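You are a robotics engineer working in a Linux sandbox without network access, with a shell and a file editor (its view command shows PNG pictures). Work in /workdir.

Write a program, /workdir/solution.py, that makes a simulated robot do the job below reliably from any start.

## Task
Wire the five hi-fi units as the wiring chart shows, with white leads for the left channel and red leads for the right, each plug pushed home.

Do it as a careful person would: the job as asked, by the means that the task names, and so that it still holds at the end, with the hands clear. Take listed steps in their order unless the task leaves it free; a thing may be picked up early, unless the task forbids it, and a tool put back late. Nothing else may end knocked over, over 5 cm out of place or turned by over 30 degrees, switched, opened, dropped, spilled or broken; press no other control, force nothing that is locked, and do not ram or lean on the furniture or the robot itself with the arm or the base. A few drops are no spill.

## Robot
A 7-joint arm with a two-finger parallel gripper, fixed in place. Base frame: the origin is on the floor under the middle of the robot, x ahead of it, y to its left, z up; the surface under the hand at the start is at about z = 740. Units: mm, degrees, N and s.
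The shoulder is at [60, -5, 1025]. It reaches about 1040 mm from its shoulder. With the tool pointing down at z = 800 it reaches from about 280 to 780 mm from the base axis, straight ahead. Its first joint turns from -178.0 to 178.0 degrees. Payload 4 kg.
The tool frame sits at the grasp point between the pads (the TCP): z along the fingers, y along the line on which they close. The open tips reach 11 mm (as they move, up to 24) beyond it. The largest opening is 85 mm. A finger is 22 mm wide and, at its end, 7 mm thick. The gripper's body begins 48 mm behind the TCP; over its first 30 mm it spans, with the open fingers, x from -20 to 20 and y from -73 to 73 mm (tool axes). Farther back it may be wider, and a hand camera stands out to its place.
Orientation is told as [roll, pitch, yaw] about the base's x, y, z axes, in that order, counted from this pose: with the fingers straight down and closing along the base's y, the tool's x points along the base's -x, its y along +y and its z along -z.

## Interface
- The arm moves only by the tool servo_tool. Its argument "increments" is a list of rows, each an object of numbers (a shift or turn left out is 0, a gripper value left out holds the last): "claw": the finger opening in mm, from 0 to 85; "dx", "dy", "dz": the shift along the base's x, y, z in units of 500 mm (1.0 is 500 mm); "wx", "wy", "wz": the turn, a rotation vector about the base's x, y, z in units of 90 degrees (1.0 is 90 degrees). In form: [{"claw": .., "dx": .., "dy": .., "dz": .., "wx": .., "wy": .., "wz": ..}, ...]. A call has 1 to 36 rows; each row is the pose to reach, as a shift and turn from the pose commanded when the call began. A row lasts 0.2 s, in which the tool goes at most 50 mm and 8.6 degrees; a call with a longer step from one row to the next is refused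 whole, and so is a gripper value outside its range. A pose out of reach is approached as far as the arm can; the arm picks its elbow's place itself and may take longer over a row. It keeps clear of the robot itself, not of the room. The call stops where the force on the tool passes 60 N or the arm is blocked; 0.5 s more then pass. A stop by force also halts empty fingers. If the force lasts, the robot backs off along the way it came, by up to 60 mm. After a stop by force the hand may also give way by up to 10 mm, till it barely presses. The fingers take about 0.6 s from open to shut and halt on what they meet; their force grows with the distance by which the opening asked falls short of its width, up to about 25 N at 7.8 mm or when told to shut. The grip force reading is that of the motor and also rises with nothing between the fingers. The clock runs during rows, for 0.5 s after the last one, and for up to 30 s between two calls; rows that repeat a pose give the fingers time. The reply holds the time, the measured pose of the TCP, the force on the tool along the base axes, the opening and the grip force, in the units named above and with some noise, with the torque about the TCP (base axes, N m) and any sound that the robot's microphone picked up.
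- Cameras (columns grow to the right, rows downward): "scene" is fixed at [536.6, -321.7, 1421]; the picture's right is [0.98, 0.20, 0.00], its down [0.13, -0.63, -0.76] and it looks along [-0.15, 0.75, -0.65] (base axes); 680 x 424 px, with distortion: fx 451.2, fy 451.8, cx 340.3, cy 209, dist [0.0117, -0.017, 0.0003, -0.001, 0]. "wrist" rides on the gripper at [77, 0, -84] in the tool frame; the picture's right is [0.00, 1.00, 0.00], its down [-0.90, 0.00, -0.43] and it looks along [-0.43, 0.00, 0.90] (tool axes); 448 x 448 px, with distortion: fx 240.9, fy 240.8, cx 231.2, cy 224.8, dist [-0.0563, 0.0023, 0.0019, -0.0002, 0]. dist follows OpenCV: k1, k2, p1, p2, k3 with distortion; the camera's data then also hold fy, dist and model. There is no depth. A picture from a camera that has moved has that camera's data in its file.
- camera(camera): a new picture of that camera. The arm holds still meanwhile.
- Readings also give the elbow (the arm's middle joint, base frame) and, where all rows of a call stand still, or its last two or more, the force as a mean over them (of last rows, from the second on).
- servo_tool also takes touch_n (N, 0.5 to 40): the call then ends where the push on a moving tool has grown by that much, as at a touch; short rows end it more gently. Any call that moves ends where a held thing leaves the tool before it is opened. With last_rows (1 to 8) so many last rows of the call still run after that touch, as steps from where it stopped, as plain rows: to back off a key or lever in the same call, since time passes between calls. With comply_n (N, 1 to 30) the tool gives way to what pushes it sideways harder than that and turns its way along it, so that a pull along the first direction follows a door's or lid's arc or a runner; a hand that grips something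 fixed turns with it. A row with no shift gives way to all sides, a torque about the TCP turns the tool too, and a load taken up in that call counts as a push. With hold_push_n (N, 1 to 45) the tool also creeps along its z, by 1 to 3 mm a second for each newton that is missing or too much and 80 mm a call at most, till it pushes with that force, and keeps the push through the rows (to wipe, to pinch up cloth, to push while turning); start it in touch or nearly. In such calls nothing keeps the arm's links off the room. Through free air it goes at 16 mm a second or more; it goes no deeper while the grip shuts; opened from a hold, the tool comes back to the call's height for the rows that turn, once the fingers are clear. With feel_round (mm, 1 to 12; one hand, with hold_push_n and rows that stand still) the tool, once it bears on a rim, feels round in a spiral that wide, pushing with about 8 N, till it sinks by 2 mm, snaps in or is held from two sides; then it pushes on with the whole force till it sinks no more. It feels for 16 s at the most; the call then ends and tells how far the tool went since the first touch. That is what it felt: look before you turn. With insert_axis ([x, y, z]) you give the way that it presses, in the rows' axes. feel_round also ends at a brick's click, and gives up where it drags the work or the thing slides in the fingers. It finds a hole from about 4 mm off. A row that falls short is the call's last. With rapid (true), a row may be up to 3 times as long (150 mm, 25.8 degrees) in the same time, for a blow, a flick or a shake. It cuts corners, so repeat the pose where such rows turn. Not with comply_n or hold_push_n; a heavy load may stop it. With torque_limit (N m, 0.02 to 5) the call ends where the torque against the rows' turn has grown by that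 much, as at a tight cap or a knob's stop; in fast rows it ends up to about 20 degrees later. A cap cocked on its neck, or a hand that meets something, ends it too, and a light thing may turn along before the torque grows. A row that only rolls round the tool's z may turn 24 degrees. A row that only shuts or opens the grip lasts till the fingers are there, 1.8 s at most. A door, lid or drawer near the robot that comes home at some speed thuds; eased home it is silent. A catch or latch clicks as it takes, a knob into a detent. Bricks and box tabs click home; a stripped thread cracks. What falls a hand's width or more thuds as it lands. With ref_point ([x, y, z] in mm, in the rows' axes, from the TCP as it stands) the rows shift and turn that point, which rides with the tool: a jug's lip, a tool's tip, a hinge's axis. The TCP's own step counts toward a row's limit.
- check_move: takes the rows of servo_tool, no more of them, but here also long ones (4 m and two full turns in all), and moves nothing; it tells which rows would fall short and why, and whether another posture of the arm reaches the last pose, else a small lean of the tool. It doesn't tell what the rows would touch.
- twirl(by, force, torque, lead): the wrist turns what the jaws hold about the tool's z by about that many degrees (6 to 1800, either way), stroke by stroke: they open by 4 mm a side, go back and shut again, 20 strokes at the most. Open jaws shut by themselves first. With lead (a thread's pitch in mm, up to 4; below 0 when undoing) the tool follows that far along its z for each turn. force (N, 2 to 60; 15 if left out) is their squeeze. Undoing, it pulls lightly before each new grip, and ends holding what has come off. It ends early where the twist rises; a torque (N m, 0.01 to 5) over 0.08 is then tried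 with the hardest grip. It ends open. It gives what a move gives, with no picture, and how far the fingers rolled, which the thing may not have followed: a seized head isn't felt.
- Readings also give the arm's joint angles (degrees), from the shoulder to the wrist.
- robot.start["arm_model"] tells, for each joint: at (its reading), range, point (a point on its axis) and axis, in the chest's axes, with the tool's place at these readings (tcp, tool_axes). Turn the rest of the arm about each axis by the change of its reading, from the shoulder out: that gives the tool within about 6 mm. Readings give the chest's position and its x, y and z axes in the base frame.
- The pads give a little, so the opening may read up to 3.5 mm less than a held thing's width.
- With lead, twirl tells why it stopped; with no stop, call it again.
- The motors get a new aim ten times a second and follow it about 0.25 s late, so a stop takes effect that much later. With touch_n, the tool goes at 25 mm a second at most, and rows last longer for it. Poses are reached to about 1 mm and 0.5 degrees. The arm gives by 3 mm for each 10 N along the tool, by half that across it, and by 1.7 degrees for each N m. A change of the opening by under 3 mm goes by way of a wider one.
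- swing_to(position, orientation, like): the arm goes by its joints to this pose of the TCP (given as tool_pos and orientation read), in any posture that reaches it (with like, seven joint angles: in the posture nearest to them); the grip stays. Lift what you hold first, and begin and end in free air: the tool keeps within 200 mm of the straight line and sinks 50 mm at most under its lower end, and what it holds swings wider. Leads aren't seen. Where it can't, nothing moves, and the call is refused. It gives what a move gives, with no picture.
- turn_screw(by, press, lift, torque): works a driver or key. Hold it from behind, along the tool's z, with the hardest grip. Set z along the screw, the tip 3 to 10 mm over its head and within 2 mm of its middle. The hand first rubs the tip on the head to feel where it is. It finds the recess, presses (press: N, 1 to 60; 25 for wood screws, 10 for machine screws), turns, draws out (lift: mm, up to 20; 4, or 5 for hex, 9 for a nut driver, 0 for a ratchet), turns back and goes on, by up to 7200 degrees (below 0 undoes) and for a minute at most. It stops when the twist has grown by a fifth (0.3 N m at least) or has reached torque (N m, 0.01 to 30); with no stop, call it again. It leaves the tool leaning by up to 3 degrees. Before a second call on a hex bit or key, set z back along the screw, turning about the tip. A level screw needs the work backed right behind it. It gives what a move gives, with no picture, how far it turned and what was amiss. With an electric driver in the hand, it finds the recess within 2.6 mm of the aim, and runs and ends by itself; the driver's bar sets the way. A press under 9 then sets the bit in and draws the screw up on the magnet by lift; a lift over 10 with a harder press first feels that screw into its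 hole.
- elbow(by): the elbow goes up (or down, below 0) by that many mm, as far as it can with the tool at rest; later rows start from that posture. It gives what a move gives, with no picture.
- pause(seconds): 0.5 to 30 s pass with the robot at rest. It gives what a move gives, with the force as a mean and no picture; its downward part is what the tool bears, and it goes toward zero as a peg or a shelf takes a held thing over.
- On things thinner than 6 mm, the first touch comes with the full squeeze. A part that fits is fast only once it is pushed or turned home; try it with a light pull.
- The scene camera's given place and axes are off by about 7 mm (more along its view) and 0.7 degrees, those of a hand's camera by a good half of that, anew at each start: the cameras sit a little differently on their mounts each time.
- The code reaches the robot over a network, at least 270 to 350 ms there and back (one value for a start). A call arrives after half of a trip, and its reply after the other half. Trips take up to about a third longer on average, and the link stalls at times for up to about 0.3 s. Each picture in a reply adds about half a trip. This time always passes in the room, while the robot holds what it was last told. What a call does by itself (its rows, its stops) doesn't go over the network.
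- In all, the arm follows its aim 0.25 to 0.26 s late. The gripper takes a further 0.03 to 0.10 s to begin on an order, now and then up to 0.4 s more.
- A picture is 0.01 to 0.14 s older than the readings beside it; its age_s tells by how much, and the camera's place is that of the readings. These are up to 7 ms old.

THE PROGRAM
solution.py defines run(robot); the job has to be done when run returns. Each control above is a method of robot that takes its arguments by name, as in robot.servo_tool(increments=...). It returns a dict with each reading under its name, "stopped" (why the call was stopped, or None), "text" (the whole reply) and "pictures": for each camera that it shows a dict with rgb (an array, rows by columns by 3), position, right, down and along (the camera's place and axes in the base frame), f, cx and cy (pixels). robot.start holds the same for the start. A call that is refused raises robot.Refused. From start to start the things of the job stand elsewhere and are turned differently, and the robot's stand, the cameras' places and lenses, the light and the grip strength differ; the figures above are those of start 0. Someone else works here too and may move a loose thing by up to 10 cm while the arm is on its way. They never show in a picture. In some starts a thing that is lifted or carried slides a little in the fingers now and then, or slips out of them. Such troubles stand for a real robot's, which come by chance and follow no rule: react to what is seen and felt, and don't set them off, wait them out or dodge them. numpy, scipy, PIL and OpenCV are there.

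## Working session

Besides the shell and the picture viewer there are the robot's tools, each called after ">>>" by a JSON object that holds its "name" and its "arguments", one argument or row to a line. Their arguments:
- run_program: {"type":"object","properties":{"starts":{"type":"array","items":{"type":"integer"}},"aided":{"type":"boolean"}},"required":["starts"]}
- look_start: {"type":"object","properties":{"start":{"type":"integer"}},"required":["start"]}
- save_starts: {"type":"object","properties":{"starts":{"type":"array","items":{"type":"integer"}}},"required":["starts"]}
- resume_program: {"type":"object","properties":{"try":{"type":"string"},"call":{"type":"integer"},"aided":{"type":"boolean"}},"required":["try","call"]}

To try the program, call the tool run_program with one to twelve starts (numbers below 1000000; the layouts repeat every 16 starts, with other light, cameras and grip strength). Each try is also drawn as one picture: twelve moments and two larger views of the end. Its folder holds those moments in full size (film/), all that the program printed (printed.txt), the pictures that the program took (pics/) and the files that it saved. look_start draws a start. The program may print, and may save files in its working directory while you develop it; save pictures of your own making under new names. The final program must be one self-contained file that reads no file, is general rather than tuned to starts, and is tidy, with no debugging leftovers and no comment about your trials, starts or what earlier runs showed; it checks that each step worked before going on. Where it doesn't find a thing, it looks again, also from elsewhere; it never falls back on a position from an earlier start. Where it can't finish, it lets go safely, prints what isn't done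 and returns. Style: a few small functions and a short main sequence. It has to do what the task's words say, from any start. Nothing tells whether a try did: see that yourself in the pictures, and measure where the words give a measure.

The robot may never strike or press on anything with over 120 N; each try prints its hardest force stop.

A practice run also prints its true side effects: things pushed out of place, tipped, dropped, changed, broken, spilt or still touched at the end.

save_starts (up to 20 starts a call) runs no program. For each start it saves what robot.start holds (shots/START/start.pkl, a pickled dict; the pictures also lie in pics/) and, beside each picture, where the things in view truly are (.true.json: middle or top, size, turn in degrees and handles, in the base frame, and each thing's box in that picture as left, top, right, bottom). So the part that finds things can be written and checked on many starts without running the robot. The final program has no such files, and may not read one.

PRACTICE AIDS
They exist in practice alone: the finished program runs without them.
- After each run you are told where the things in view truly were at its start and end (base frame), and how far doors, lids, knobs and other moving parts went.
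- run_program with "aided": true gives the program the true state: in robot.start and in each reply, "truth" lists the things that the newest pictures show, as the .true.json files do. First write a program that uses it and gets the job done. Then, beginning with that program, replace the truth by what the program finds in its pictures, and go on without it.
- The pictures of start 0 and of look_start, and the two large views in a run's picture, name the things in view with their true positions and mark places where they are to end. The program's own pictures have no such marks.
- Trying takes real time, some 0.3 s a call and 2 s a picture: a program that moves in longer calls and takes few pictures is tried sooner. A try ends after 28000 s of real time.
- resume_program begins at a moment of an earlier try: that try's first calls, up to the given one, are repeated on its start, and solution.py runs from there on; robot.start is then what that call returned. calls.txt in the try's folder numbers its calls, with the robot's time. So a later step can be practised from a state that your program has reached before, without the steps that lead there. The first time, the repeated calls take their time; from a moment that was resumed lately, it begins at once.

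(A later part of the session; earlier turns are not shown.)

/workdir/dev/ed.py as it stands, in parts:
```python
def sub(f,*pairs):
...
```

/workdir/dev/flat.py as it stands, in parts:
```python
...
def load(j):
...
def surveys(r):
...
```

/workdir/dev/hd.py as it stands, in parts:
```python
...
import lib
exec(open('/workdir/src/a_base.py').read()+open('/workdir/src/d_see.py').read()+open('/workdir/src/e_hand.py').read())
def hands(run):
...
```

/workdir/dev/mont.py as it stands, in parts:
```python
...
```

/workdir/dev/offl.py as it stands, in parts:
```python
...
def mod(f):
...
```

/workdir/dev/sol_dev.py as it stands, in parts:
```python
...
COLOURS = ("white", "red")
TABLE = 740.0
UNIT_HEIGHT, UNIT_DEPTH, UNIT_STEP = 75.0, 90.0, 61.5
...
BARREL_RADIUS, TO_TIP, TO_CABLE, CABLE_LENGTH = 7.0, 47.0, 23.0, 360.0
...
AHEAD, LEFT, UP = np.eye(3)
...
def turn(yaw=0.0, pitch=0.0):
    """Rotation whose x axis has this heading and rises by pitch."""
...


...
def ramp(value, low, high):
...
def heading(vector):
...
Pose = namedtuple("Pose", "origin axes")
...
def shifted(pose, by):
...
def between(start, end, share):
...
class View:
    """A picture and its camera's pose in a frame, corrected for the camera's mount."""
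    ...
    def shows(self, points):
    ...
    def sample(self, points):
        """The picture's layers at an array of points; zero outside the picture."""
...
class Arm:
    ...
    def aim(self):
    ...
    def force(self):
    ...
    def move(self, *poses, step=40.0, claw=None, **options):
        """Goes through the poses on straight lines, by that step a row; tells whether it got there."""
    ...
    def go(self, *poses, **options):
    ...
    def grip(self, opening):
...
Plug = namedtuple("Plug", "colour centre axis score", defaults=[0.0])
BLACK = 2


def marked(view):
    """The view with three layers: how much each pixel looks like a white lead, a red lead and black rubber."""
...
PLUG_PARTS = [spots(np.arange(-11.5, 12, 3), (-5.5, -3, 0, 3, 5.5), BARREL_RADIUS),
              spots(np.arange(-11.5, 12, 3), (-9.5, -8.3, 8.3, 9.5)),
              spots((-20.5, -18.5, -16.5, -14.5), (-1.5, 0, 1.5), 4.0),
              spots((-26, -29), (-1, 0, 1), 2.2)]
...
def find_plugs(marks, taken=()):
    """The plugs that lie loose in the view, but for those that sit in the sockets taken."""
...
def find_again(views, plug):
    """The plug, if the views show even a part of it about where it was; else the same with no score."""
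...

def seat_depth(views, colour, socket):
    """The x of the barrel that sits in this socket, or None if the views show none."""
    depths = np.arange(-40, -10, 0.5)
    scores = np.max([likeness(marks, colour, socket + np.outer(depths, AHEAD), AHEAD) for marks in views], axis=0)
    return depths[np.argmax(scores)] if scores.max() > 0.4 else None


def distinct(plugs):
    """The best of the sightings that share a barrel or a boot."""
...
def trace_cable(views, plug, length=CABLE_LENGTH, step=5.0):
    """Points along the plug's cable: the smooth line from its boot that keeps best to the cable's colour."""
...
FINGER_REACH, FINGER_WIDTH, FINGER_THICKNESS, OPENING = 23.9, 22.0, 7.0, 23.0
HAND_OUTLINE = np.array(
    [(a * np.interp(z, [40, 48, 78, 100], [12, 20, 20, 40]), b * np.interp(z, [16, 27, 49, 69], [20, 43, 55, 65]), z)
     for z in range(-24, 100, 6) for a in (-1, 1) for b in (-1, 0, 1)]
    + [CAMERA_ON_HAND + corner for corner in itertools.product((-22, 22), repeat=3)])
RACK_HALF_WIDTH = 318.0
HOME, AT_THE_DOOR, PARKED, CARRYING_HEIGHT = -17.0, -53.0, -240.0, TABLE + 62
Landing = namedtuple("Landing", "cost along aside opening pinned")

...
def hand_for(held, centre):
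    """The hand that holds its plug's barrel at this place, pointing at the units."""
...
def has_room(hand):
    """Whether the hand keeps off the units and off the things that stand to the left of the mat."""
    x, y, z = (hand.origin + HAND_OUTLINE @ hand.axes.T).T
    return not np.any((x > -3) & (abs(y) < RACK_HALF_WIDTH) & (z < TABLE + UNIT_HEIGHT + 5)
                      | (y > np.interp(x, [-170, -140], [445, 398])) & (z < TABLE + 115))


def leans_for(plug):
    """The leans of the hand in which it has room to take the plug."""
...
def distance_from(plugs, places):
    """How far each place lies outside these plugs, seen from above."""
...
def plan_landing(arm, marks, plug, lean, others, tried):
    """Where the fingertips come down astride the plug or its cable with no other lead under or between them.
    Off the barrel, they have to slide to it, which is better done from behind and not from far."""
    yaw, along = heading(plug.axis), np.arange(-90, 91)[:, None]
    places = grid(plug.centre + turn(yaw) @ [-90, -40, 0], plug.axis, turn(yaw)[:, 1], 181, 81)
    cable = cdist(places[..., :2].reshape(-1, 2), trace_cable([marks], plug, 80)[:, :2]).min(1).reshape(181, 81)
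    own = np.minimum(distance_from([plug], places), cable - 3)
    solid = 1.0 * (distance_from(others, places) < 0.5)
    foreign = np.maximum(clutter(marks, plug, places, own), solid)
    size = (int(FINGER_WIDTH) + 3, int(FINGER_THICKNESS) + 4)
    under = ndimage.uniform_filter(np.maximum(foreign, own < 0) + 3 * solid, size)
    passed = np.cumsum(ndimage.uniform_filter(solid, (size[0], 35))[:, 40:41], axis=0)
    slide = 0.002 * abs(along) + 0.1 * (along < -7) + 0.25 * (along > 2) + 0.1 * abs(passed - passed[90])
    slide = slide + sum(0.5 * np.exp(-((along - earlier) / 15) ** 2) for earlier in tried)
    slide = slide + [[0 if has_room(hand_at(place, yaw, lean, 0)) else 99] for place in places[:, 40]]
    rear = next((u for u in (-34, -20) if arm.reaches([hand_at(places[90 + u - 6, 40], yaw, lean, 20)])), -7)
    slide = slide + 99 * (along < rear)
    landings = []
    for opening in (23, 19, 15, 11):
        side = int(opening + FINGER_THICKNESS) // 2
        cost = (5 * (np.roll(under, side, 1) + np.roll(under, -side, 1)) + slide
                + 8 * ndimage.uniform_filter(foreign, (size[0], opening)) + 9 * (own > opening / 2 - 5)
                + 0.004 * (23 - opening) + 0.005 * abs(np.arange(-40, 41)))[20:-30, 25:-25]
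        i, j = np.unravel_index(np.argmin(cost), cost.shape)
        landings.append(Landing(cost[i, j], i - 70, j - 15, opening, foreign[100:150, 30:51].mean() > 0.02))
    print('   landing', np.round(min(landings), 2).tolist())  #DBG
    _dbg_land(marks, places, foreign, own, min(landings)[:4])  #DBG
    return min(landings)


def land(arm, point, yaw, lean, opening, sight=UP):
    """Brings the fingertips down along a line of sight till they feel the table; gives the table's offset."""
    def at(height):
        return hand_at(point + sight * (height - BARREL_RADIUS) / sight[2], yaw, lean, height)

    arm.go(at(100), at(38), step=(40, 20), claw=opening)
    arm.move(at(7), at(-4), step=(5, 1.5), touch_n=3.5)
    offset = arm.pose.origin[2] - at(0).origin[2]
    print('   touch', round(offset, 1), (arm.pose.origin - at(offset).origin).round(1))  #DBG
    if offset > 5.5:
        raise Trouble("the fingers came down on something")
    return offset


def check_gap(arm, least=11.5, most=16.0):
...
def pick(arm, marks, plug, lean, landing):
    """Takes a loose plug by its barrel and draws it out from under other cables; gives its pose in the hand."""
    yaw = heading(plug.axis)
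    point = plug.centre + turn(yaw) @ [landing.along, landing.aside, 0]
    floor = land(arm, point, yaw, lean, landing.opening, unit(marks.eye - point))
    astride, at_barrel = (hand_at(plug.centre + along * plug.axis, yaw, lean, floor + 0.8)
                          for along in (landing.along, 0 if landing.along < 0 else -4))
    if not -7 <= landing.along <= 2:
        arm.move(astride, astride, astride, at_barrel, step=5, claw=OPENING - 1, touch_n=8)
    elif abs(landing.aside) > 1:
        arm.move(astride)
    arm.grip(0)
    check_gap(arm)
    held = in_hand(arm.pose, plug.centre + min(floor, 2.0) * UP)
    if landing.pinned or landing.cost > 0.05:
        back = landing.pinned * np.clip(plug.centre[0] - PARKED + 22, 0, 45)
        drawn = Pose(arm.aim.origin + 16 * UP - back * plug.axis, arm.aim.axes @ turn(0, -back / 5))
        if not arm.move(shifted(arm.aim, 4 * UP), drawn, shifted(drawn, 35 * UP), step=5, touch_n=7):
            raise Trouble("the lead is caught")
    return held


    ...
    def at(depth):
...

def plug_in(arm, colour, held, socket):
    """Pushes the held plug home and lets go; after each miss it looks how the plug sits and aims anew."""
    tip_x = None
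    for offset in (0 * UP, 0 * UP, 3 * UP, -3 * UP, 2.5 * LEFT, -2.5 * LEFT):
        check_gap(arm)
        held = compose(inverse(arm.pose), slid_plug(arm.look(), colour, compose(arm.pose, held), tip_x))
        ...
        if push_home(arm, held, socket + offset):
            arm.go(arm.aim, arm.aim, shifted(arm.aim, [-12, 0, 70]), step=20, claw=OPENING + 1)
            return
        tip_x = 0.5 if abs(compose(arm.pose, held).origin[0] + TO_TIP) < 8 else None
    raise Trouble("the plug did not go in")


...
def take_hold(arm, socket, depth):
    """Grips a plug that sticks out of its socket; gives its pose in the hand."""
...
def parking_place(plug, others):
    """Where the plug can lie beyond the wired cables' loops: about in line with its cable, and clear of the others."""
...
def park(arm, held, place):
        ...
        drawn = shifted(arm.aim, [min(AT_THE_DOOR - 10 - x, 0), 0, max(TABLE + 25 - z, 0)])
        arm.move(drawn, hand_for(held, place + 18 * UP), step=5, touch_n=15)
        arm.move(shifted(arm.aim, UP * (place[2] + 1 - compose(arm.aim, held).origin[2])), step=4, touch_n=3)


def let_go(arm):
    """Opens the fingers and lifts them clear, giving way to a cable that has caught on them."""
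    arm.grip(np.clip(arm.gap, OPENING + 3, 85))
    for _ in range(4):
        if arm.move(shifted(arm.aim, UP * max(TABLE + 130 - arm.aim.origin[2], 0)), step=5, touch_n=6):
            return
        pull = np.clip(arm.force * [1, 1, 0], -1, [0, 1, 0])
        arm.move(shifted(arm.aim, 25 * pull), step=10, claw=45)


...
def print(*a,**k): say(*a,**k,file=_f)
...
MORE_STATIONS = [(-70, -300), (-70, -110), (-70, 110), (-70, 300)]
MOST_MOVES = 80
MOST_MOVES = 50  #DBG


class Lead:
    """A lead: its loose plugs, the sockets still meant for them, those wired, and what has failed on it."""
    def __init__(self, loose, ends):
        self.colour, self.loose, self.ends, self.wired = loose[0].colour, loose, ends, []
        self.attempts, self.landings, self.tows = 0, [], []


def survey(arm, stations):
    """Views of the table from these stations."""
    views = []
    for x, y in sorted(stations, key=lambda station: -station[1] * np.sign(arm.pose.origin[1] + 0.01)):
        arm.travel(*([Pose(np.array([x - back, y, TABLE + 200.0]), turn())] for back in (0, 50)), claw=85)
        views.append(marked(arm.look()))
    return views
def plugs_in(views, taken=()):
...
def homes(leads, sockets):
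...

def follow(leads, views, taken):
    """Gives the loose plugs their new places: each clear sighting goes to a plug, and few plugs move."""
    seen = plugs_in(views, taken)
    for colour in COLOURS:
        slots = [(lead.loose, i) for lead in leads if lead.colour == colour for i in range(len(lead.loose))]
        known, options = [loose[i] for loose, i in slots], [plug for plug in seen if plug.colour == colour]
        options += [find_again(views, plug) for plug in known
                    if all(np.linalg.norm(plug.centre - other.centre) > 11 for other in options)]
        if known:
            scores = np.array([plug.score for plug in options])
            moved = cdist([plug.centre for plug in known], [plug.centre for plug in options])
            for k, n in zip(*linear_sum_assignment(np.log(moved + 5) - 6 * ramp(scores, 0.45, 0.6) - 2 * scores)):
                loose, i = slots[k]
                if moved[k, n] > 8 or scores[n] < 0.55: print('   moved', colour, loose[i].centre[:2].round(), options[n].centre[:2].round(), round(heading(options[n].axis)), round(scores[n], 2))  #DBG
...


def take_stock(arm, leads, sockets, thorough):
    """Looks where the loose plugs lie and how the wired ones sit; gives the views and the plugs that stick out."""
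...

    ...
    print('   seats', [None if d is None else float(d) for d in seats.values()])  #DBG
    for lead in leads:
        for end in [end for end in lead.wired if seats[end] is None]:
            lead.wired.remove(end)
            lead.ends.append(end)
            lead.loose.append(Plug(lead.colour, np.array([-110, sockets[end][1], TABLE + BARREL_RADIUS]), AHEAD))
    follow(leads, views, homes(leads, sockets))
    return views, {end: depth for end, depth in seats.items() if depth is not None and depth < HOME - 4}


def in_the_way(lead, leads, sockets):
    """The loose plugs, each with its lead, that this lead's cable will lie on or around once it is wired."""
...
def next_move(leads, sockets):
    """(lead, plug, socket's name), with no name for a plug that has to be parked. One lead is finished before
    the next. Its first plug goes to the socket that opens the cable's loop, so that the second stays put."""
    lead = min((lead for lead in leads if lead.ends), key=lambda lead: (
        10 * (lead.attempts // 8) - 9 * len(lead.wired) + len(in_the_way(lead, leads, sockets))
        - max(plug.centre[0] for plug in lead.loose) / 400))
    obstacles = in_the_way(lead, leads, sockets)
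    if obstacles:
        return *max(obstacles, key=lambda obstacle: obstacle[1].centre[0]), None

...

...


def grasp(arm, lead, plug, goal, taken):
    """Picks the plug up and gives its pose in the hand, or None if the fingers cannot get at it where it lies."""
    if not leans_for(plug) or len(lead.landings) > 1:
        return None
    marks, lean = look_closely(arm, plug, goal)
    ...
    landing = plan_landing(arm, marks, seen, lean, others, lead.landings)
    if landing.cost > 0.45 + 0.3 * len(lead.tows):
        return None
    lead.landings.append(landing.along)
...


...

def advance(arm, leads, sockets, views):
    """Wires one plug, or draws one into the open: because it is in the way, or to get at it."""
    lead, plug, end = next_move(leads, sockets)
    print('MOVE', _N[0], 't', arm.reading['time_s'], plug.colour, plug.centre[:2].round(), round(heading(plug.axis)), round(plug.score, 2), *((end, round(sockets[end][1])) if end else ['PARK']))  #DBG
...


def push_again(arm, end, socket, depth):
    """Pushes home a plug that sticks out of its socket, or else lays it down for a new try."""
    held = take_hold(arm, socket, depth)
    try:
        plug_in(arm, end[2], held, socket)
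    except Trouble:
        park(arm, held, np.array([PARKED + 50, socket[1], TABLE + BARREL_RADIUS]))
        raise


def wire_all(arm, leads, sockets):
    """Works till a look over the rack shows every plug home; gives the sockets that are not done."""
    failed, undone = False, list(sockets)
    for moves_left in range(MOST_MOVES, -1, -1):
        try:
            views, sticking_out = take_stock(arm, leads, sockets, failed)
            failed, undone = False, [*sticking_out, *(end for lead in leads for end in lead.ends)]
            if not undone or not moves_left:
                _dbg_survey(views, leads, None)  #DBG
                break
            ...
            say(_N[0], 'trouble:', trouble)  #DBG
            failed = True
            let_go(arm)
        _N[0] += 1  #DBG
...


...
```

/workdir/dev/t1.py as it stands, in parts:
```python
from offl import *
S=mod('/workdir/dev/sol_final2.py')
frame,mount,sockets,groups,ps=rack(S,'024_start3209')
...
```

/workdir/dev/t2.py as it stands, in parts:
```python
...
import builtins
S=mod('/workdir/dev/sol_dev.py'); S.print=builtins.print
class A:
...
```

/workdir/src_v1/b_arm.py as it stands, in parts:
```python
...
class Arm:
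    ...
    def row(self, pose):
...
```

```bash
cd /workdir && cp -r src src_v5 && cat dev/ed.py && cat > dev/e1.py <<'EOF'
import sys; sys.path.insert(0,'/workdir/dev')
from ed import sub
H='/workdir/src/e_hand.py'; M='/workdir/src/f_main.py'; D='/workdir/src/d_see.py'
sub(H,
('''RACK_HALF_WIDTH = 318.0
''','''RACK_HALF_WIDTH, TABLE_EDGE = 318.0, -332.0
'''),
('''"cost along aside opening pinned")''','''"cost along aside opening pinned crossed")'''),
('''    """Whether the hand keeps off the units and off the things that stand to the left of the mat."""
    x, y, z = (hand.origin + HAND_OUTLINE @ hand.axes.T).T
    return not np.any((x > -3) & (abs(y) < RACK_HALF_WIDTH) & (z < TABLE + UNIT_HEIGHT + 5)
                      | (y > np.interp(x, [-170, -140], [445, 398])) & (z < TABLE + 115))
''','''    """Whether the hand is over the table and keeps off the units and the things to the left of the mat."""
    x, y, z = (hand.origin + HAND_OUTLINE @ hand.axes.T).T
    return hand.origin[0] > TABLE_EDGE + 20 and not np.any(
        (x > -3) & (abs(y) < RACK_HALF_WIDTH) & (z < TABLE + UNIT_HEIGHT + 5)
        | (y > np.interp(x, [-170, -140], [445, 398])) & (z < TABLE + 115))
'''),
('''    Off the barrel, they have to slide to it, which is better done from behind and not from far."""
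''','''    Off the barrel, they have to slide to it, which is better done from behind and not from far.
    It also tells whether another cable pins the plug's tip, and whether one crosses behind the plug."""
'''),
('''    under = ndimage.uniform_filter(np.maximum(foreign, own < 0) + 3 * solid, size)
''','''    under = ndimage.uniform_filter(np.maximum(foreign, own < 0) + 3 * solid, size)
    under += 0.3 * ndimage.maximum_filter(distance_from([plug, *others], places) < 0.5, (size[0] + 10, size[1] - 2))
    pinned, crossed = foreign[100:150, 30:51].mean() > 0.02, (foreign * (cable < 12))[20:].sum() > 40
'''),
('''opening, foreign[100:150, 30:51].mean() > 0.02))''','''opening, pinned, crossed))'''),
('''    arm.move(at(7), at(-4), step=(5, 1.5), touch_n=3.5)
''','''    arm.move(at(19), at(-4), step=(5, 1.5), touch_n=3.5)
'''),
('''    if offset > 5.5:
        raise''','''    if offset > 5.5:
        arm.move(at(offset + 20), step=5, touch_n=6)
        raise'''),
('''        drawn = Pose(arm.aim.origin + 16 * UP - back * plug.axis, arm.aim.axes @ turn(0, -back / 5))
        if not arm.move(shifted(arm.aim, 4 * UP), drawn, shifted(drawn, 35 * UP), step=5, touch_n=7):
''','''        start = shifted(arm.aim, 4 * UP)
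        drawn = Pose(start.origin + 12 * UP - back * plug.axis, start.axes @ turn(0, -back / 5))
        if not arm.move(start, drawn, shifted(drawn, 35 * UP), step=5, touch_n=7):
            arm.move(start, step=5, touch_n=3)
'''),
('''def plug_in(arm, colour, held, socket):''','''def leave_plug(arm):
    arm.go(arm.aim, arm.aim, shifted(arm.aim, [-12, 0, 70]), step=20, claw=OPENING + 1)


def plug_in(arm, colour, held, socket):'''),
('''            arm.go(arm.aim, arm.aim, shifted(arm.aim, [-12, 0, 70]), step=20, claw=OPENING + 1)
            return
''','''            return leave_plug(arm)
'''),
('''        arm.move(drawn, hand_for(held, place + 18 * UP), step=5, touch_n=15)
''','''        if arm.move(drawn, step=5, touch_n=15) and not arm.move(hand_for(held, place + 18 * UP), step=5, touch_n=6):
            way = np.linalg.norm(drawn.origin - arm.aim.origin)
            arm.move(between(arm.aim, drawn, 25 / max(way, 25)), step=5, touch_n=6)
'''),
('''    """Opens the fingers and lifts them clear, giving way to a cable that has caught on them."""
    arm.grip(np.clip(arm.gap, OPENING + 3, 85))
    for _ in range(4):
''','''    """Opens the fingers and lifts them clear; a cable that has caught on them is slackened till it slips off."""
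    arm.grip(np.clip(arm.gap, OPENING + 3, 85))
    for opening in (26, 17, 26, 45, 17):
'''),
('''        pull = np.clip(arm.force * [1, 1, 0], -1, [0, 1, 0])
        arm.move(shifted(arm.aim, 25 * pull), step=10, claw=45)
''','''        slack = np.clip([-100 - arm.aim.origin[0], 10 * arm.force[1], 0], -30, 30)
        arm.move(shifted(arm.aim, slack), step=5, claw=opening, touch_n=6)
'''))
sub(D,
('''def seat_depth(''','''def is_bare(views, plug):
    """Whether a view shows nothing but table where the plug's barrel was."""
    return any(marks.shows(plug.centre) and marks.sample((plug.centre + PLUG_PARTS[0] @ turn(heading(plug.axis)).T)[None])
               .max(-1).mean() < 0.25 for marks in views)


def seat_depth('''))
sub(M,
('''MOST_MOVES = 80
MOST_MOVES = 50  #DBG
''','''MOST_MOVES, MOST_FAILURES_IN_A_ROW = 80, 12
MOST_MOVES = 50  #DBG
'''),
('''        self.attempts, self.landings, self.tows = 0, [], []


def survey''','''        self.attempts, self.landings, self.tows = 0, [], []

    @property
    def may_fall(self):
        """Whether no socket holds the lead while one of its plugs lies, or has gone, near the table's edge."""
        return not self.wired and any(plug.centre[0] < TABLE_EDGE + (60 if plug.score else 130) for plug in self.loose)


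def survey'''),
('''def follow(leads, views, taken):
    """Gives the loose plugs their new places: each clear sighting goes to a plug, and few plugs move."""
    seen = plugs_in(views, taken)
    for colour in COLOURS:
        slots = [(lead.loose, i) for lead in leads if lead.colour == colour for i in range(len(lead.loose))]
        known, options = [loose[i] for loose, i in slots], [plug for plug in seen if plug.colour == colour]
        options += [find_again(views, plug) for plug in known
                    if all(np.linalg.norm(plug.centre - other.centre) > 11 for other in options)]
        if known:
            scores = np.array([plug.score for plug in options])
            moved = cdist([plug.centre for plug in known], [plug.centre for plug in options])
            for k, n in zip(*linear_sum_assignment(np.log(moved + 5) - 6 * ramp(scores, 0.45, 0.6) - 2 * scores)):
''','''def loose_slots(leads, colour):
    return [(lead.loose, i) for lead in leads if lead.colour == colour for i in range(len(lead.loose))]


def follow(leads, views, taken):
    """Gives the loose plugs their new places: each clear sighting goes to a plug, and few plugs move.
    A plug without a sighting stays where it was, but hardly where the table is bare."""
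    seen = plugs_in(views, taken)
    for colour in COLOURS:
        slots = loose_slots(leads, colour)
        known, options = [loose[i] for loose, i in slots], [plug for plug in seen if plug.colour == colour]
        again = [find_again(views, plug) for plug in known
                 if all(np.linalg.norm(plug.centre - other.centre) > 11 for other in options)]
        options = distinct(options + [plug for plug in again if plug.score]) + [p._replace(score=0.0) for p in known]
        if known:
            scores = np.array([plug.score or -is_bare(views, plug) for plug in options])
            moved = cdist([plug.centre for plug in known], [plug.centre for plug in options])
            for k, n in zip(*linear_sum_assignment(np.log(moved + 5) - 6 * ramp(scores, 0.45, 0.6) - 2 * scores)):
'''),
('''def take_stock(''','''def check_partner(lead, leads, views, socket):
    """Makes sure by its cable that a half-wired lead's loose plug is its own, and else swaps it for the right one."""
    def miss(plug):
        return cdist(trace_cable(views, plug)[-12:, :2], [[HOME - TO_CABLE, socket[1]]]).min()

    if miss(lead.loose[0]) > 40:
        loose, i = min(loose_slots(leads, lead.colour), key=lambda slot: miss(slot[0][slot[1]]))
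        if miss(loose[i]) < 18:
            print('   SWAP', loose[i].centre.round(), lead.loose[0].centre.round())  #DBG
            loose[i], lead.loose[0] = lead.loose[0], loose[i]


def take_stock('''),
('''    return views, {end: depth for end, depth in seats.items() if depth is not None and depth < HOME - 4}
''','''    for lead in leads:
        if lead.wired and lead.loose:
            check_partner(lead, leads, views, sockets[lead.wired[0]])
    return views, {end: depth for end, depth in seats.items() if depth is not None and depth < HOME - 3}
'''),
('''    the next. Its first plug goes to the socket that opens the cable's loop, so that the second stays put."""
    lead = min((lead for lead in leads if lead.ends), key=lambda lead: (
        10 * (lead.attempts // 8) - 9 * len(lead.wired) + len(in_the_way(lead, leads, sockets))
        - max(plug.centre[0] for plug in lead.loose) / 400))
    obstacles = in_the_way(lead, leads, sockets)
    if obstacles:
''','''    the next, but one that may fall is made fast at once. A lead's first plug goes to the socket that opens
    the cable's loop, so that the second stays put."""
    lead = min((lead for lead in leads if lead.ends), key=lambda lead: (
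        10 * (lead.attempts // 8) - 9 * len(lead.wired) - 15 * lead.may_fall + len(in_the_way(lead, leads, sockets))
        - max(plug.centre[0] for plug in lead.loose) / 400))
    obstacles = in_the_way(lead, leads, sockets)
    if obstacles and not lead.may_fall:
'''),
('''def grasp(arm, lead, plug, goal, taken):
    """Picks the plug up and gives its pose in the hand, or None if the fingers cannot get at it where it lies."""
''','''def grasp(arm, lead, plug, goal, taken):
    """Picks the plug up and gives its pose in the hand, or None if the fingers cannot get at it where it lies
    or would catch in a wired cable on their way back."""
'''),
('''    if landing.cost > 0.45 + 0.3 * len(lead.tows):
''','''    snared = landing.crossed and goal[0] < plug.centre[0] and any(abs(home[1] - plug.centre[1]) < 120 for home in taken)
    if landing.cost + 0.7 * snared > 0.45 + 0.3 * len(lead.tows):
'''),
('''    """Pushes home a plug that sticks out of its socket, or else lays it down for a new try."""
    held = take_hold(arm, socket, depth)
    try:
''','''    """Pushes home a plug that sticks out of its socket, or else lays it down for a new try.
    One that is only a little way out does not snap again."""
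    held = take_hold(arm, socket, depth)
    try:
        if depth > HOME - 10:
            check_gap(arm)
            arm.move(hand_for(held, socket + (HOME + 12) * AHEAD), step=2, touch_n=15)
            return leave_plug(arm)
'''),
('''    failed, undone = False, list(sockets)
''','''    failures, undone = 0, list(sockets)
'''),
('''take_stock(arm, leads, sockets, failed)
            failed, undone = False, [*sticking_out, *(end for lead in leads for end in lead.ends)]
            if not undone or not moves_left:
''','''take_stock(arm, leads, sockets, failures > 0)
            undone = [*sticking_out, *(end for lead in leads for end in lead.ends)]
            if not undone or not moves_left or failures >= MOST_FAILURES_IN_A_ROW:
'''),
('''                advance(arm, leads, sockets, views)
''','''                advance(arm, leads, sockets, views)
            failures = 0
'''),
('''            failed = True
''','''            failures += 1
'''))
EOF
python3 dev/e1.py && ./build.sh && cp solution.py dev/sol_dev.py && cd dev && python3 t2.py && sed -i 's/sol_final2/sol_dev/; s/^frame,/import builtins; S.print=builtins.print\nframe,/' t1.py && python3 t1.py | tail -8
```

```text
def sub(f,*pairs):
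    s=open('/workdir/src/'+f).read()
    for a,b in pairs:
        assert a in s,(f,a)
        s=s.replace(a,b)
    open('/workdir/src/'+f,'w').write(s)
def cut(f,start,end,new):
    s=open('/workdir/src/'+f).read(); i=s.index(start); j=s.index(end,i) if end else len(s)
    open('/workdir/src/'+f,'w').write(s[:i]+new+s[j:])Traceback (most recent call last):
  File "/workdir/dev/e1.py", line 4, in <module>
    sub(H,
    ~~~^^^
    ('''RACK_HALF_WIDTH = 318.0
    ^^^^^^^^^^^^^^^^^^^^^^^^^^^
    ...<61 lines>...
            arm.move(shifted(arm.aim, slack), step=5, claw=opening, touch_n=6)
            ^^^^^^^^^^^^^^^^^^^^^^^^^^^^^^^^^^^^^^^^^^^^^^^^^^^^^^^^^^^^^^^^^^
    '''))
    ^^^^^
  File "/workdir/dev/ed.py", line 2, in sub
    s=open('/workdir/src/'+f).read()
      ~~~~^^^^^^^^^^^^^^^^^^^
FileNotFoundError: [Errno 2] No such file or directory: '/workdir/src//workdir/src/e_hand.py'
```

```bash
cd /workdir && sed -i "s#^H=.*#H='e_hand.py'; M='f_main.py'; D='d_see.py'#" dev/e1.py && python3 dev/e1.py && ./build.sh && cp solution.py dev/sol_dev.py && cd dev && python3 t2.py && sed -i 's/sol_final2/sol_dev/; s/^frame,/import builtins; S.print=builtins.print\nframe,/' t1.py && python3 t1.py | tail -8
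```

```text
1129 solution.py
[('white', [-194.0, 254.0], -6, 0.95), ('red', [-182.0, 227.0], 6, 0.95), ('white', [-186.0, 290.0], -3, 0.94), ('red', [-105.0, 246.0], -6, 0.77)]
   landing [0.37, 34.0, -5.0, 23.0, 0.0, 0.0]
Landing(cost=np.float64(0.37340000000000007), along=np.int64(34), aside=np.int64(-5), opening=23, pinned=np.False_, crossed=np.False_) eye [-56.73396002  -1.94614442 204.27233288]
[('red', [-216.0, 118.0], -26, 0.93), ('red', [-96.0, 19.0], -15, 0.8), ('white', [-52.0, 267.0], 9, 0.79), ('red', [-93.0, 59.0], -9, 0.79), ('red', [-174.0, 170.0], -6, 0.75), ('white', [-58.0, 308.0], 9, 0.72), ('white', [-101.0, -28.0], 3, 0.65)]
   landing [0.34, 33.0, -4.0, 23.0, 0.0, 1.0]
Landing(cost=np.float64(0.3359999999999997), along=np.int64(33), aside=np.int64(-4), opening=23, pinned=np.False_, crossed=np.True_) eye [-52.78049125  -0.70802255 203.07896146]
[('red', [-165.0, 149.0], 5, 0.95), ('red', [-175.0, 171.0], -6, 0.9), ('red', [-93.0, 59.0], -8, 0.84), ('red', [-95.0, 20.0], -13, 0.82), ('white', [-53.0, 267.0], 9, 0.75), ('white', [-100.0, -27.0], 3, 0.72), ('white', [-58.0, 308.0], 12, 0.7), ('white', [-97.0, -67.0], 5, 0.65)]
   landing [0.93, 52.0, 6.0, 23.0, 0.0, 1.0]
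Landing(cost=np.float64(0.927314285714285), along=np.int64(52), aside=np.int64(6), opening=23, pinned=np.False_, crossed=np.True_) eye [-49.73896746  -0.96731203 202.68240393]
   seats [-17.0]
   moved white [-102.  105.] [-89. 100.] -36 0.79
   moved white [ 31. 387.] [ 31. 387.] -15 0.0
   [([-85.0, -206.0], -3, 0.86), ([-78.0, -171.0], 0, 0.8)] [('equaliser', 'OUT'), ('booster', 'IN')] []
   [([-92.0, -65.0], -1, 0.76), ([-92.0, -25.0], -2, 0.79)] [('selector', 'OUT'), ('equaliser', 'IN')] []
   [([-89.0, 100.0], -36, 0.79)] [('selector', 'IN 1')] [('streamer', 'OUT', 'white')]
   [([31.0, 387.0], -15, 0.0), ([19.0, 347.0], -15, 0.6)] [('tuner', 'OUT'), ('selector', 'IN 2')] []
MOVE white [([-89.0, 100.0], -36, 0.79)] ('selector', 'IN 1', 'white')
```

```bash
cd /workdir && python3 - <<'EOF'
import sys; sys.path.insert(0,'dev')
from ed import sub
sub('f_main.py',
('''        options = distinct(options + [plug for plug in again if plug.score]) + [p._replace(score=0.0) for p in known]
        if known:
            scores = np.array([plug.score or -is_bare(views, plug) for plug in options])
''','''        options = distinct(options + [plug for plug in again if plug.score])
        options += [plug._replace(score=GONE if is_bare(views, plug) else 0.0) for plug in known]
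        if known:
            scores = np.array([plug.score for plug in options])
'''),
('''        return not self.wired and any(plug.centre[0] < TABLE_EDGE + (60 if plug.score else 130) for plug in self.loose)
''','''        return not self.wired and any(p.centre[0] < TABLE_EDGE + (130 if p.score == GONE else 60) for p in self.loose)
'''))
sub('d_see.py',('''BLACK = 2
''','''BLACK, GONE = 2, -1.0
'''),
('''    return any(marks.shows(plug.centre) and marks.sample((plug.centre + PLUG_PARTS[0] @ turn(heading(plug.axis)).T)[None])
               .max(-1).mean() < 0.25 for marks in views)
''','''    barrel = plug.centre + PLUG_PARTS[0][None] @ turn(heading(plug.axis)).T
    return any(marks.shows(barrel).all() and marks.sample(barrel).max(-1).mean() < 0.25 for marks in views)
'''))
EOF
./build.sh && cp solution.py dev/sol_dev.py && cat > dev/t6.py <<'EOF'
from offl import *
import pickle,glob,os,sys,re,builtins
S=mod('/workdir/dev/sol_dev.py'); O=mod('/workdir/dev/sol_final2.py'); S._dbg_land=lambda *a:None
class A:
    def reaches(s,p): return True
for f in sorted(glob.glob('/workdir/runs/01[89]*/d.pkl')+glob.glob('/workdir/runs/02[01]*/d.pkl'))[int(sys.argv[1])::2]:
    r=f.split('/')[-2]; D=pickle.load(open(f,'rb')); _,_,ps=flat.surveys(r); frame=S.Pose(*D['frame']); row=[]; so=D['sockets']
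    log=open(f[:-5]+'log.txt').read()
    moves={int(m[0]):(m[1],np.array(m[2].split(),float),'PARK' in m[3]) for m in re.findall(r'MOVE (\d+) t \S+ (\w+) \[(.*?)\](.*)',log)}
    def mk(s):
        L=[]
        for c,loose,ends,wired in s['leads']:
            l=S.Lead([S.Plug(c,0,0)],list(ends)); l.loose=[S.Plug(*p) for p in loose]; l.wired=list(wired); L.append(l)
        return L
    V=lambda p:S.marked(S.View(flat.rgb(p),frame,D['mount']))
    for a,b in zip(D['survey'],D['survey'][1:]):
        L0,L1=mk(a),mk(b)
        if a['att'] not in moves: continue
        c,xy,pk=moves[a['att']]
        plug=min((p for l in L0 for p in l.loose),key=lambda p:np.linalg.norm(p.centre[:2]-xy))
        ld=[d for d in D['land'] if d['att']==a['att']]
        if ld:
            m=V([p for p in ps if p['call']<=ld[0]['n']][-1]); seen=S.find_again([m],plug); taken=S.homes(L0,so)
            others=[p for p in S.find_plugs(m,taken) if p.score>0.5 and np.linalg.norm(p.centre-seen.centre)>11]+[S.Plug(None,h-k*S.AHEAD,S.AHEAD) for h in taken for k in (0,30)]
            lean=(S.leans_for(seen)+[10])[0]
            n=S.plan_landing(A(),m,seen,lean,others,[]); o=O.plan_landing(A(),m,seen,lean,others,[])
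            sn=n.crossed and pk and any(abs(h[1]-plug.centre[1])<120 for h in taken)
            if sn or abs(n.cost-o.cost)>0.1: row.append(f"L{a['att']}:{o.cost:.2f}@{o.along}>{n.cost:.2f}@{n.along}{' SNARED' if sn else ''}")
        for l,l1 in zip(L0,L1):
            if len(l1.loose)<len(l.loose): l.loose=[p for p in l.loose if p is not plug]
            elif pk and ld: l.loose=[S.Plug(c,S.parking_place(plug,[]),S.AHEAD) if p is plug else p for p in l.loose]
            l.wired,l.ends=l1.wired,l1.ends
        if [len(l.loose) for l in L0]!=[len(l.loose) for l in L1]: continue
        vs=[V(p) for p in [p for p in ps if p['call']<=b['call']][-b['n']:]]
        S.follow(L0,vs,S.homes(L0,so))
        for l,l1 in zip(L0,L1):
            for p in l.loose:
                d=min(np.linalg.norm(p.centre-q.centre) for q in l1.loose)
                if d>8 or p.score<=0: row.append(f"F{b['att']}:{p.colour[0]}{p.centre[:2].round().tolist()} s{p.score:.2f} d{d:.0f}")
            if l.may_fall: row.append(f"FALL{b['att']}")
        for p in ps: p.pop('rgb',None)
    print(r,' | '.join(row),flush=True)
EOF
cd dev && (OMP_NUM_THREADS=1 python3 t6.py 0 > /tmp/a0 2>&1 & OMP_NUM_THREADS=1 python3 t6.py 1 > /tmp/a1 2>&1; wait; cat /tmp/a0 /tmp/a1)
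```

```text
1130 solution.py
Still running in the background as job /tmp/bash_jobs.1000/54f115f9bae2 (pid 8037).
```

```bash
cat /tmp/a0 /tmp/a1; ls /tmp/bash_jobs.1000/54f115f9bae2; pgrep -af t6.py
```

```text
018_start10 
018_start3 L1:0.55@-26>1.10@-33 | L3:0.28@16>0.28@16 SNARED | L8:-0.00@0>-0.00@0 SNARED | L15:0.34@36>0.34@36 SNARED | L16:0.00@2>0.00@2 SNARED
019_start32 
019_start36 L1:0.01@1>0.01@1 SNARED
019_start38 L5:0.66@22>0.66@22 SNARED
019_start43 F2:r[-230.0, 187.0] s0.00 d0 | L3:0.00@0>0.00@0 SNARED
020_start12 L12:0.01@2>0.16@1 | L17:0.00@1>0.00@1 SNARED
020_start15 L3:0.03@-7>0.13@-12 | L4:0.03@-7>0.13@-13 | L5:-0.00@0>-0.00@0 SNARED | L12:4.16@-34>5.66@-34 | L28:15.42@-34>18.42@-34
021_start11 F4:r[-162.0, 170.0] s0.90 d58 | L5:0.02@-7>0.02@-7 SNARED
021_start4 L5:0.16@-29>0.16@-29 SNARED | L6:0.14@-15>0.14@-15 SNARED
018_start2 L2:0.32@25>0.32@25 SNARED
018_start9 F1:w[30.0, 381.0] s0.00 d0 | F2:w[30.0, 381.0] s0.00 d0 | F3:w[30.0, 381.0] s0.00 d0 | F4:w[30.0, 381.0] s0.00 d0 | F5:w[30.0, 381.0] s0.00 d0 | F6:w[30.0, 381.0] s0.00 d0 | F7:w[30.0, 381.0] s0.00 d0 | L20:0.69@-34>2.19@-34
019_start33 
019_start37 L17:0.74@-34>2.24@-34
019_start40 
019_start46 
020_start13 F22:w[-240.0, -177.0] s-1.00 d0 | FALL22 | L23:2.71@-34>4.21@-34
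020_start7 F25:r[-221.0, -125.0] s0.00 d2
021_start15 L5:0.28@13>0.28@13 SNARED | L28:-0.00@0>-0.00@0 SNARED | L31:1.18@-34>2.68@-34
021_start7 
pid
rc
stderr
stdout
waiter
```

```bash
cd /workdir && python3 dev/mont.py t1.png 12 0.95 runs/018_start3/l{03,08,15,16}.png runs/019_start36/l01.png runs/019_start38/l05.png runs/019_start43/l03.png runs/020_start12/l17.png runs/020_start15/l05.png runs/021_start11/l05.png runs/021_start4/l{05,06}.png runs/018_start2/l02.png runs/021_start15/l{05,28}.png && python3 dev/mont.py t2.png 3 0.8 runs/021_start11/s0{3,4,5}.jpg runs/020_start13/s2{1,2,3}.jpg; dev/sum.sh 021_start11 | sed -n 4,9p; dev/sum.sh 020_start13 | sed -n 23,28p
```

```text
 0 r [-113 183] 13 0.83 PARK > w [-136 98] [-161 104] -2 0.86 > w [-134 132] [-175 142] 0 0.86 > r [-128 221] [-232 191] 16 0.89 > r [-240 175] [-228 173] 15 0.89 
 1 w [-175 142] 0 0.86 200 Trying: injected half push > w [-161 104] [-105 78] -14 0.86 > r [-232 191] [-223 198] 18 0.82 > r [-228 173] [-206 181] 24 0.89 AGAIN slid [-1 -0.2 0.8] pushed [-29.9 -0.6 0.1] False slid [0 0 0.4] pushed [-19.8 -0.5 0.3] True > r [-223 198] [-212 202] 24 0.63 
 3 w [-103 76] -15 0.85 109 landing [0.09, -7, 3, 23, 1] OK > r [-212 202] [-204 211] 36 0.84 > r [-202 182] [-203 212] 36 0.88 
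 4 r [-76 57] 2 0.81 170 Trying again: injected drop > r [-110 170] [-75 132] 9 0.92 > r [-204 211] [-162 170] 44 0.9 
 5 r [-162 170] 44 0.9 PARK > r [-203 212] [-232 192] 9 0.89 
 6 r [-74 130] 9 0.81 170 landing [0.32, 34, 0, 23, 0] slid [1.5 -0.2 -2.2] pushed [-25.2 -0.3 -1.7] False pushed [-14.3 -0.6 -2.5] True 
 21 r [-223 -144] 5 0.81 -230 OK > w [-223 -213] [-153 -208] 17 0.91 > w [-240 -177] [-240 -177] -3 0.0 > r [-228 -113] [-207 -155] 93 0.81 
 22 r [-207 -155] 93 0.81 -47 slid [2 0 -0.8] OK > w [-153 -208] [-106 -262] -3 0.64 > w [-240 -177] [-59 -214] 26 0.52 
 23 w [-59 -214] 26 0.52 -109 landing [0.83, -50, 4, 15, 1] tow 0.65 [-98 -230 743] 18 [-282 -248 747] touch 4.4 > w [-106 -262] [-109 -281] -54 0.52 > w [-59 -214] [-112 -242] -15 0.88 
 24 w [-112 -242] -15 0.88 -109 landing [0.19, 2, 2, 23, 0] OK > w [-109 -281] [-121 -284] -90 0.92 
 25 w [-121 -284] -90 0.92 -260 slid [3.2 0.2 1.1] pushed [-22 0.3 -0.9] False OK 
```

View /workdir/pics/t1.png

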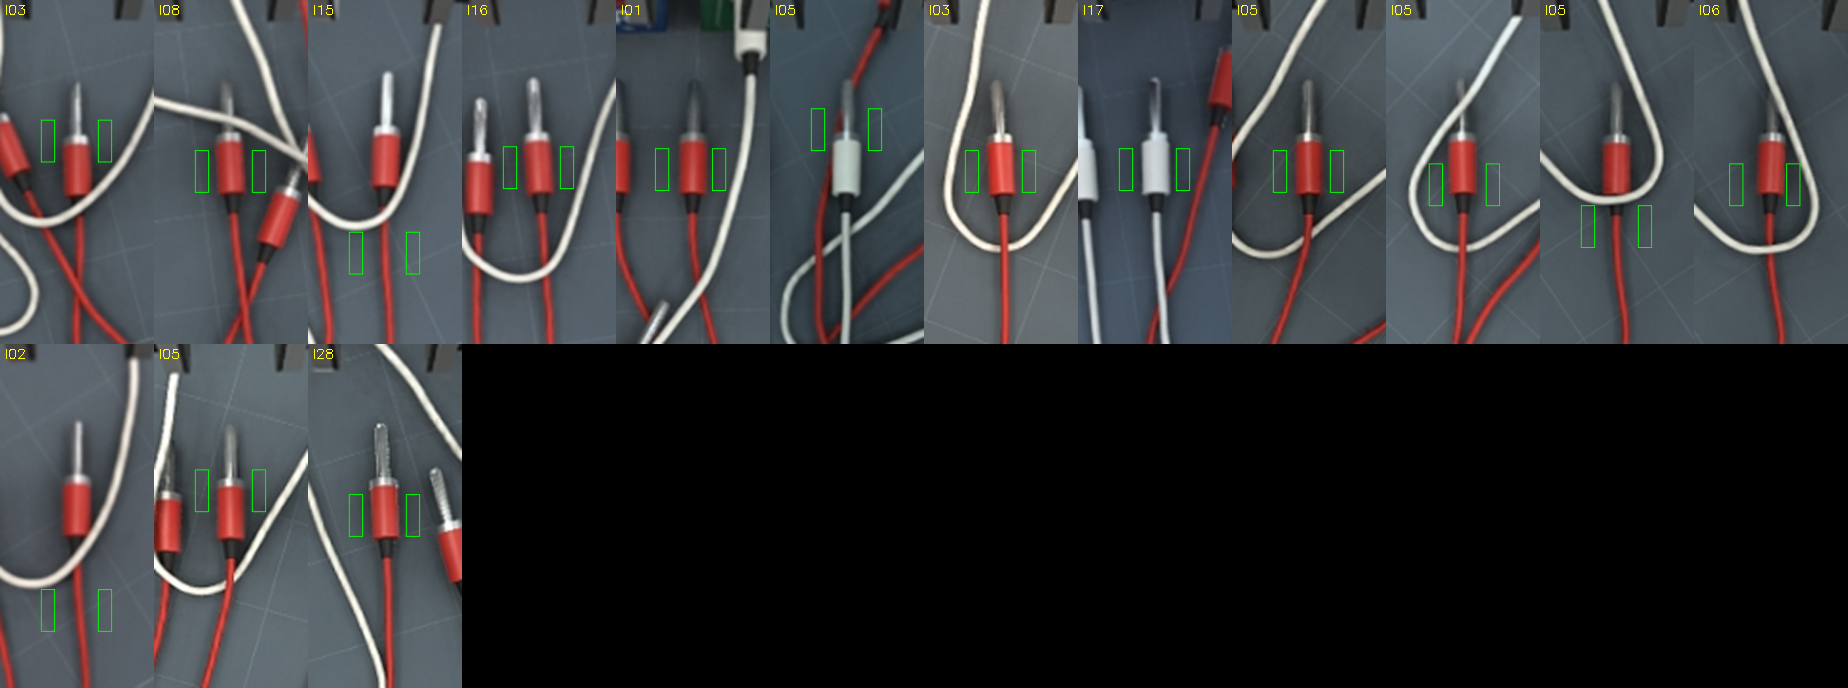

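View /workdir/pics/t2.png

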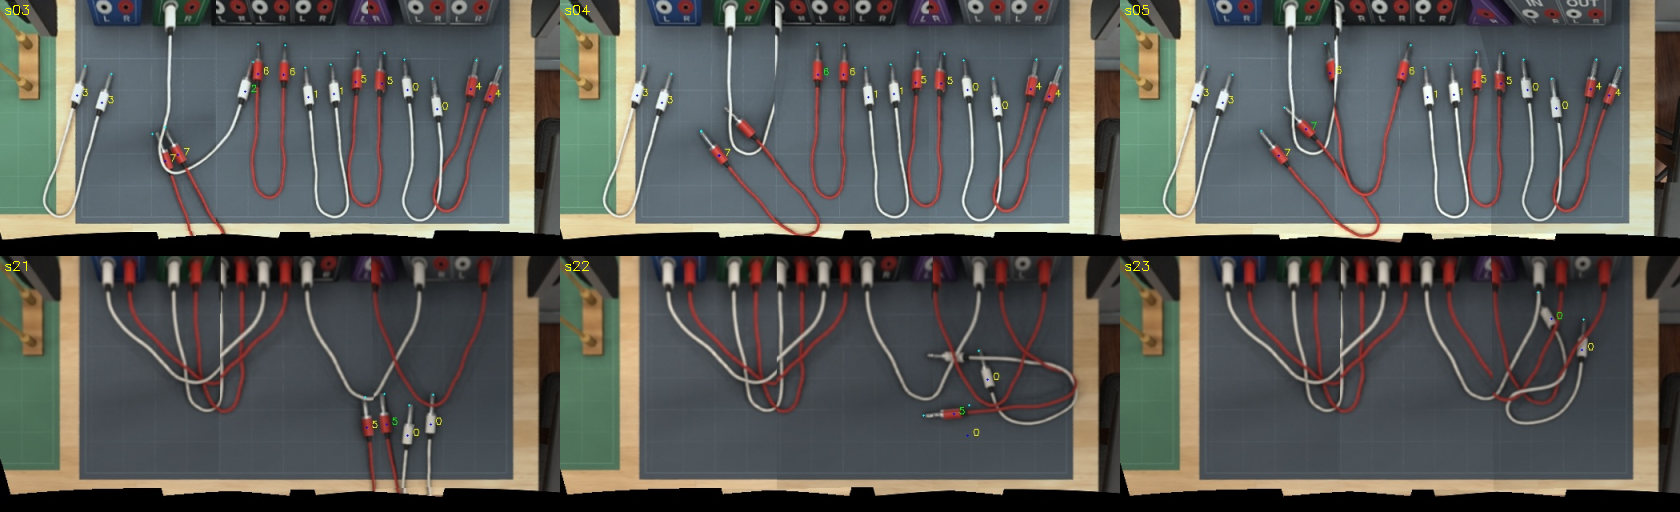

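```bash
cd /workdir && python3 - <<'EOF'
import sys; sys.path.insert(0,'dev')
from ed import sub
sub('e_hand.py',
('''    pinned, crossed = foreign[100:150, 30:51].mean() > 0.02, (foreign * (cable < 12))[20:].sum() > 40
''','''    pinned = foreign[100:150, 30:51].mean() > 0.02
    crossed = np.cumsum((foreign * (own < 0) * (along > -45)).sum(1)) > 8
'''),
('opening, pinned, crossed))','opening, pinned, crossed[min(i + 20, 90)]))'),
('''    It also tells whether another cable pins the plug's tip, and whether one crosses behind the plug."""''',
 '''    It also tells whether another cable pins the plug's tip, and whether one lies over it behind the fingers."""'''))
EOF
./build.sh && cp solution.py dev/sol_dev.py && cd dev && python3 t2.py | grep Landing; cd ..; sed -n '/^def plan_landing/,/^def check_gap/p' src/e_hand.py
```

```text
1131 solution.py
Landing(cost=np.float64(0.37340000000000007), along=np.int64(34), aside=np.int64(-5), opening=23, pinned=np.False_, crossed=np.False_) eye [-56.73396002  -1.94614442 204.27233288]
Landing(cost=np.float64(0.3359999999999997), along=np.int64(33), aside=np.int64(-4), opening=23, pinned=np.False_, crossed=np.True_) eye [-52.78049125  -0.70802255 203.07896146]
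Landing(cost=np.float64(0.927314285714285), along=np.int64(52), aside=np.int64(6), opening=23, pinned=np.False_, crossed=np.False_) eye [-49.73896746  -0.96731203 202.68240393]
def plan_landing(arm, marks, plug, lean, others, tried):
    """Where the fingertips come down astride the plug or its cable with no other lead under or between them.
    Off the barrel, they have to slide to it, which is better done from behind and not from far.
    It also tells whether another cable pins the plug's tip, and whether one lies over it behind the fingers."""
    yaw, along = heading(plug.axis), np.arange(-90, 91)[:, None]
    places = grid(plug.centre + turn(yaw) @ [-90, -40, 0], plug.axis, turn(yaw)[:, 1], 181, 81)
    cable = cdist(places[..., :2].reshape(-1, 2), trace_cable([marks], plug, 80)[:, :2]).min(1).reshape(181, 81)
    own = np.minimum(distance_from([plug], places), cable - 3)
    solid = 1.0 * (distance_from(others, places) < 0.5)
    foreign = np.maximum(clutter(marks, plug, places, own), solid)
    size = (int(FINGER_WIDTH) + 3, int(FINGER_THICKNESS) + 4)
    under = ndimage.uniform_filter(np.maximum(foreign, own < 0) + 3 * solid, size)
    under += 0.3 * ndimage.maximum_filter(distance_from([plug, *others], places) < 0.5, (size[0] + 10, size[1] - 2))
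    pinned = foreign[100:150, 30:51].mean() > 0.02
    crossed = np.cumsum((foreign * (own < 0) * (along > -45)).sum(1)) > 8
    passed = np.cumsum(ndimage.uniform_filter(solid, (size[0], 35))[:, 40:41], axis=0)
    slide = 0.002 * abs(along) + 0.1 * (along < -7) + 0.25 * (along > 2) + 0.1 * abs(passed - passed[90])
    slide = slide + sum(0.5 * np.exp(-((along - earlier) / 15) ** 2) for earlier in tried)
    slide = slide + [[0 if has_room(hand_at(place, yaw, lean, 0)) else 99] for place in places[:, 40]]
    rear = next((u for u in (-34, -20) if arm.reaches([hand_at(places[90 + u - 6, 40], yaw, lean, 20)])), -7)
    slide = slide + 99 * (along < rear)
    landings = []
    for opening in (23, 19, 15, 11):
        side = int(opening + FINGER_THICKNESS) // 2
        cost = (5 * (np.roll(under, side, 1) + np.roll(under, -side, 1)) + slide
                + 8 * ndimage.uniform_filter(foreign, (size[0], opening)) + 9 * (own > opening / 2 - 5)
                + 0.004 * (23 - opening) + 0.005 * abs(np.arange(-40, 41)))[20:-30, 25:-25]
        i, j = np.unravel_index(np.argmin(cost), cost.shape)
        landings.append(Landing(cost[i, j], i - 70, j - 15, opening, pinned, crossed[min(i + 20, 90)]))
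    print('   landing', np.round(min(landings), 2).tolist())  #DBG
    _dbg_land(marks, places, foreign, own, min(landings)[:4])  #DBG
    return min(landings)


def land(arm, point, yaw, lean, opening, sight=UP):
    """Brings the fingertips down along a line of sight till they feel the table; gives the table's offset."""
    def at(height):
        return hand_at(point + sight * (height - BARREL_RADIUS) / sight[2], yaw, lean, height)

    arm.go(at(100), at(38), step=(40, 20), claw=opening)
    arm.move(at(19), at(-4), step=(5, 1.5), touch_n=3.5)
    offset = arm.pose.origin[2] - at(0).origin[2]
    print('   touch', round(offset, 1), (arm.pose.origin - at(offset).origin).round(1))  #DBG
    if offset > 5.5:
        arm.move(at(offset + 20), step=5, touch_n=6)
        raise Trouble("the fingers came down on something")
    return offset


def check_gap(arm, least=11.5, most=16.0):
```

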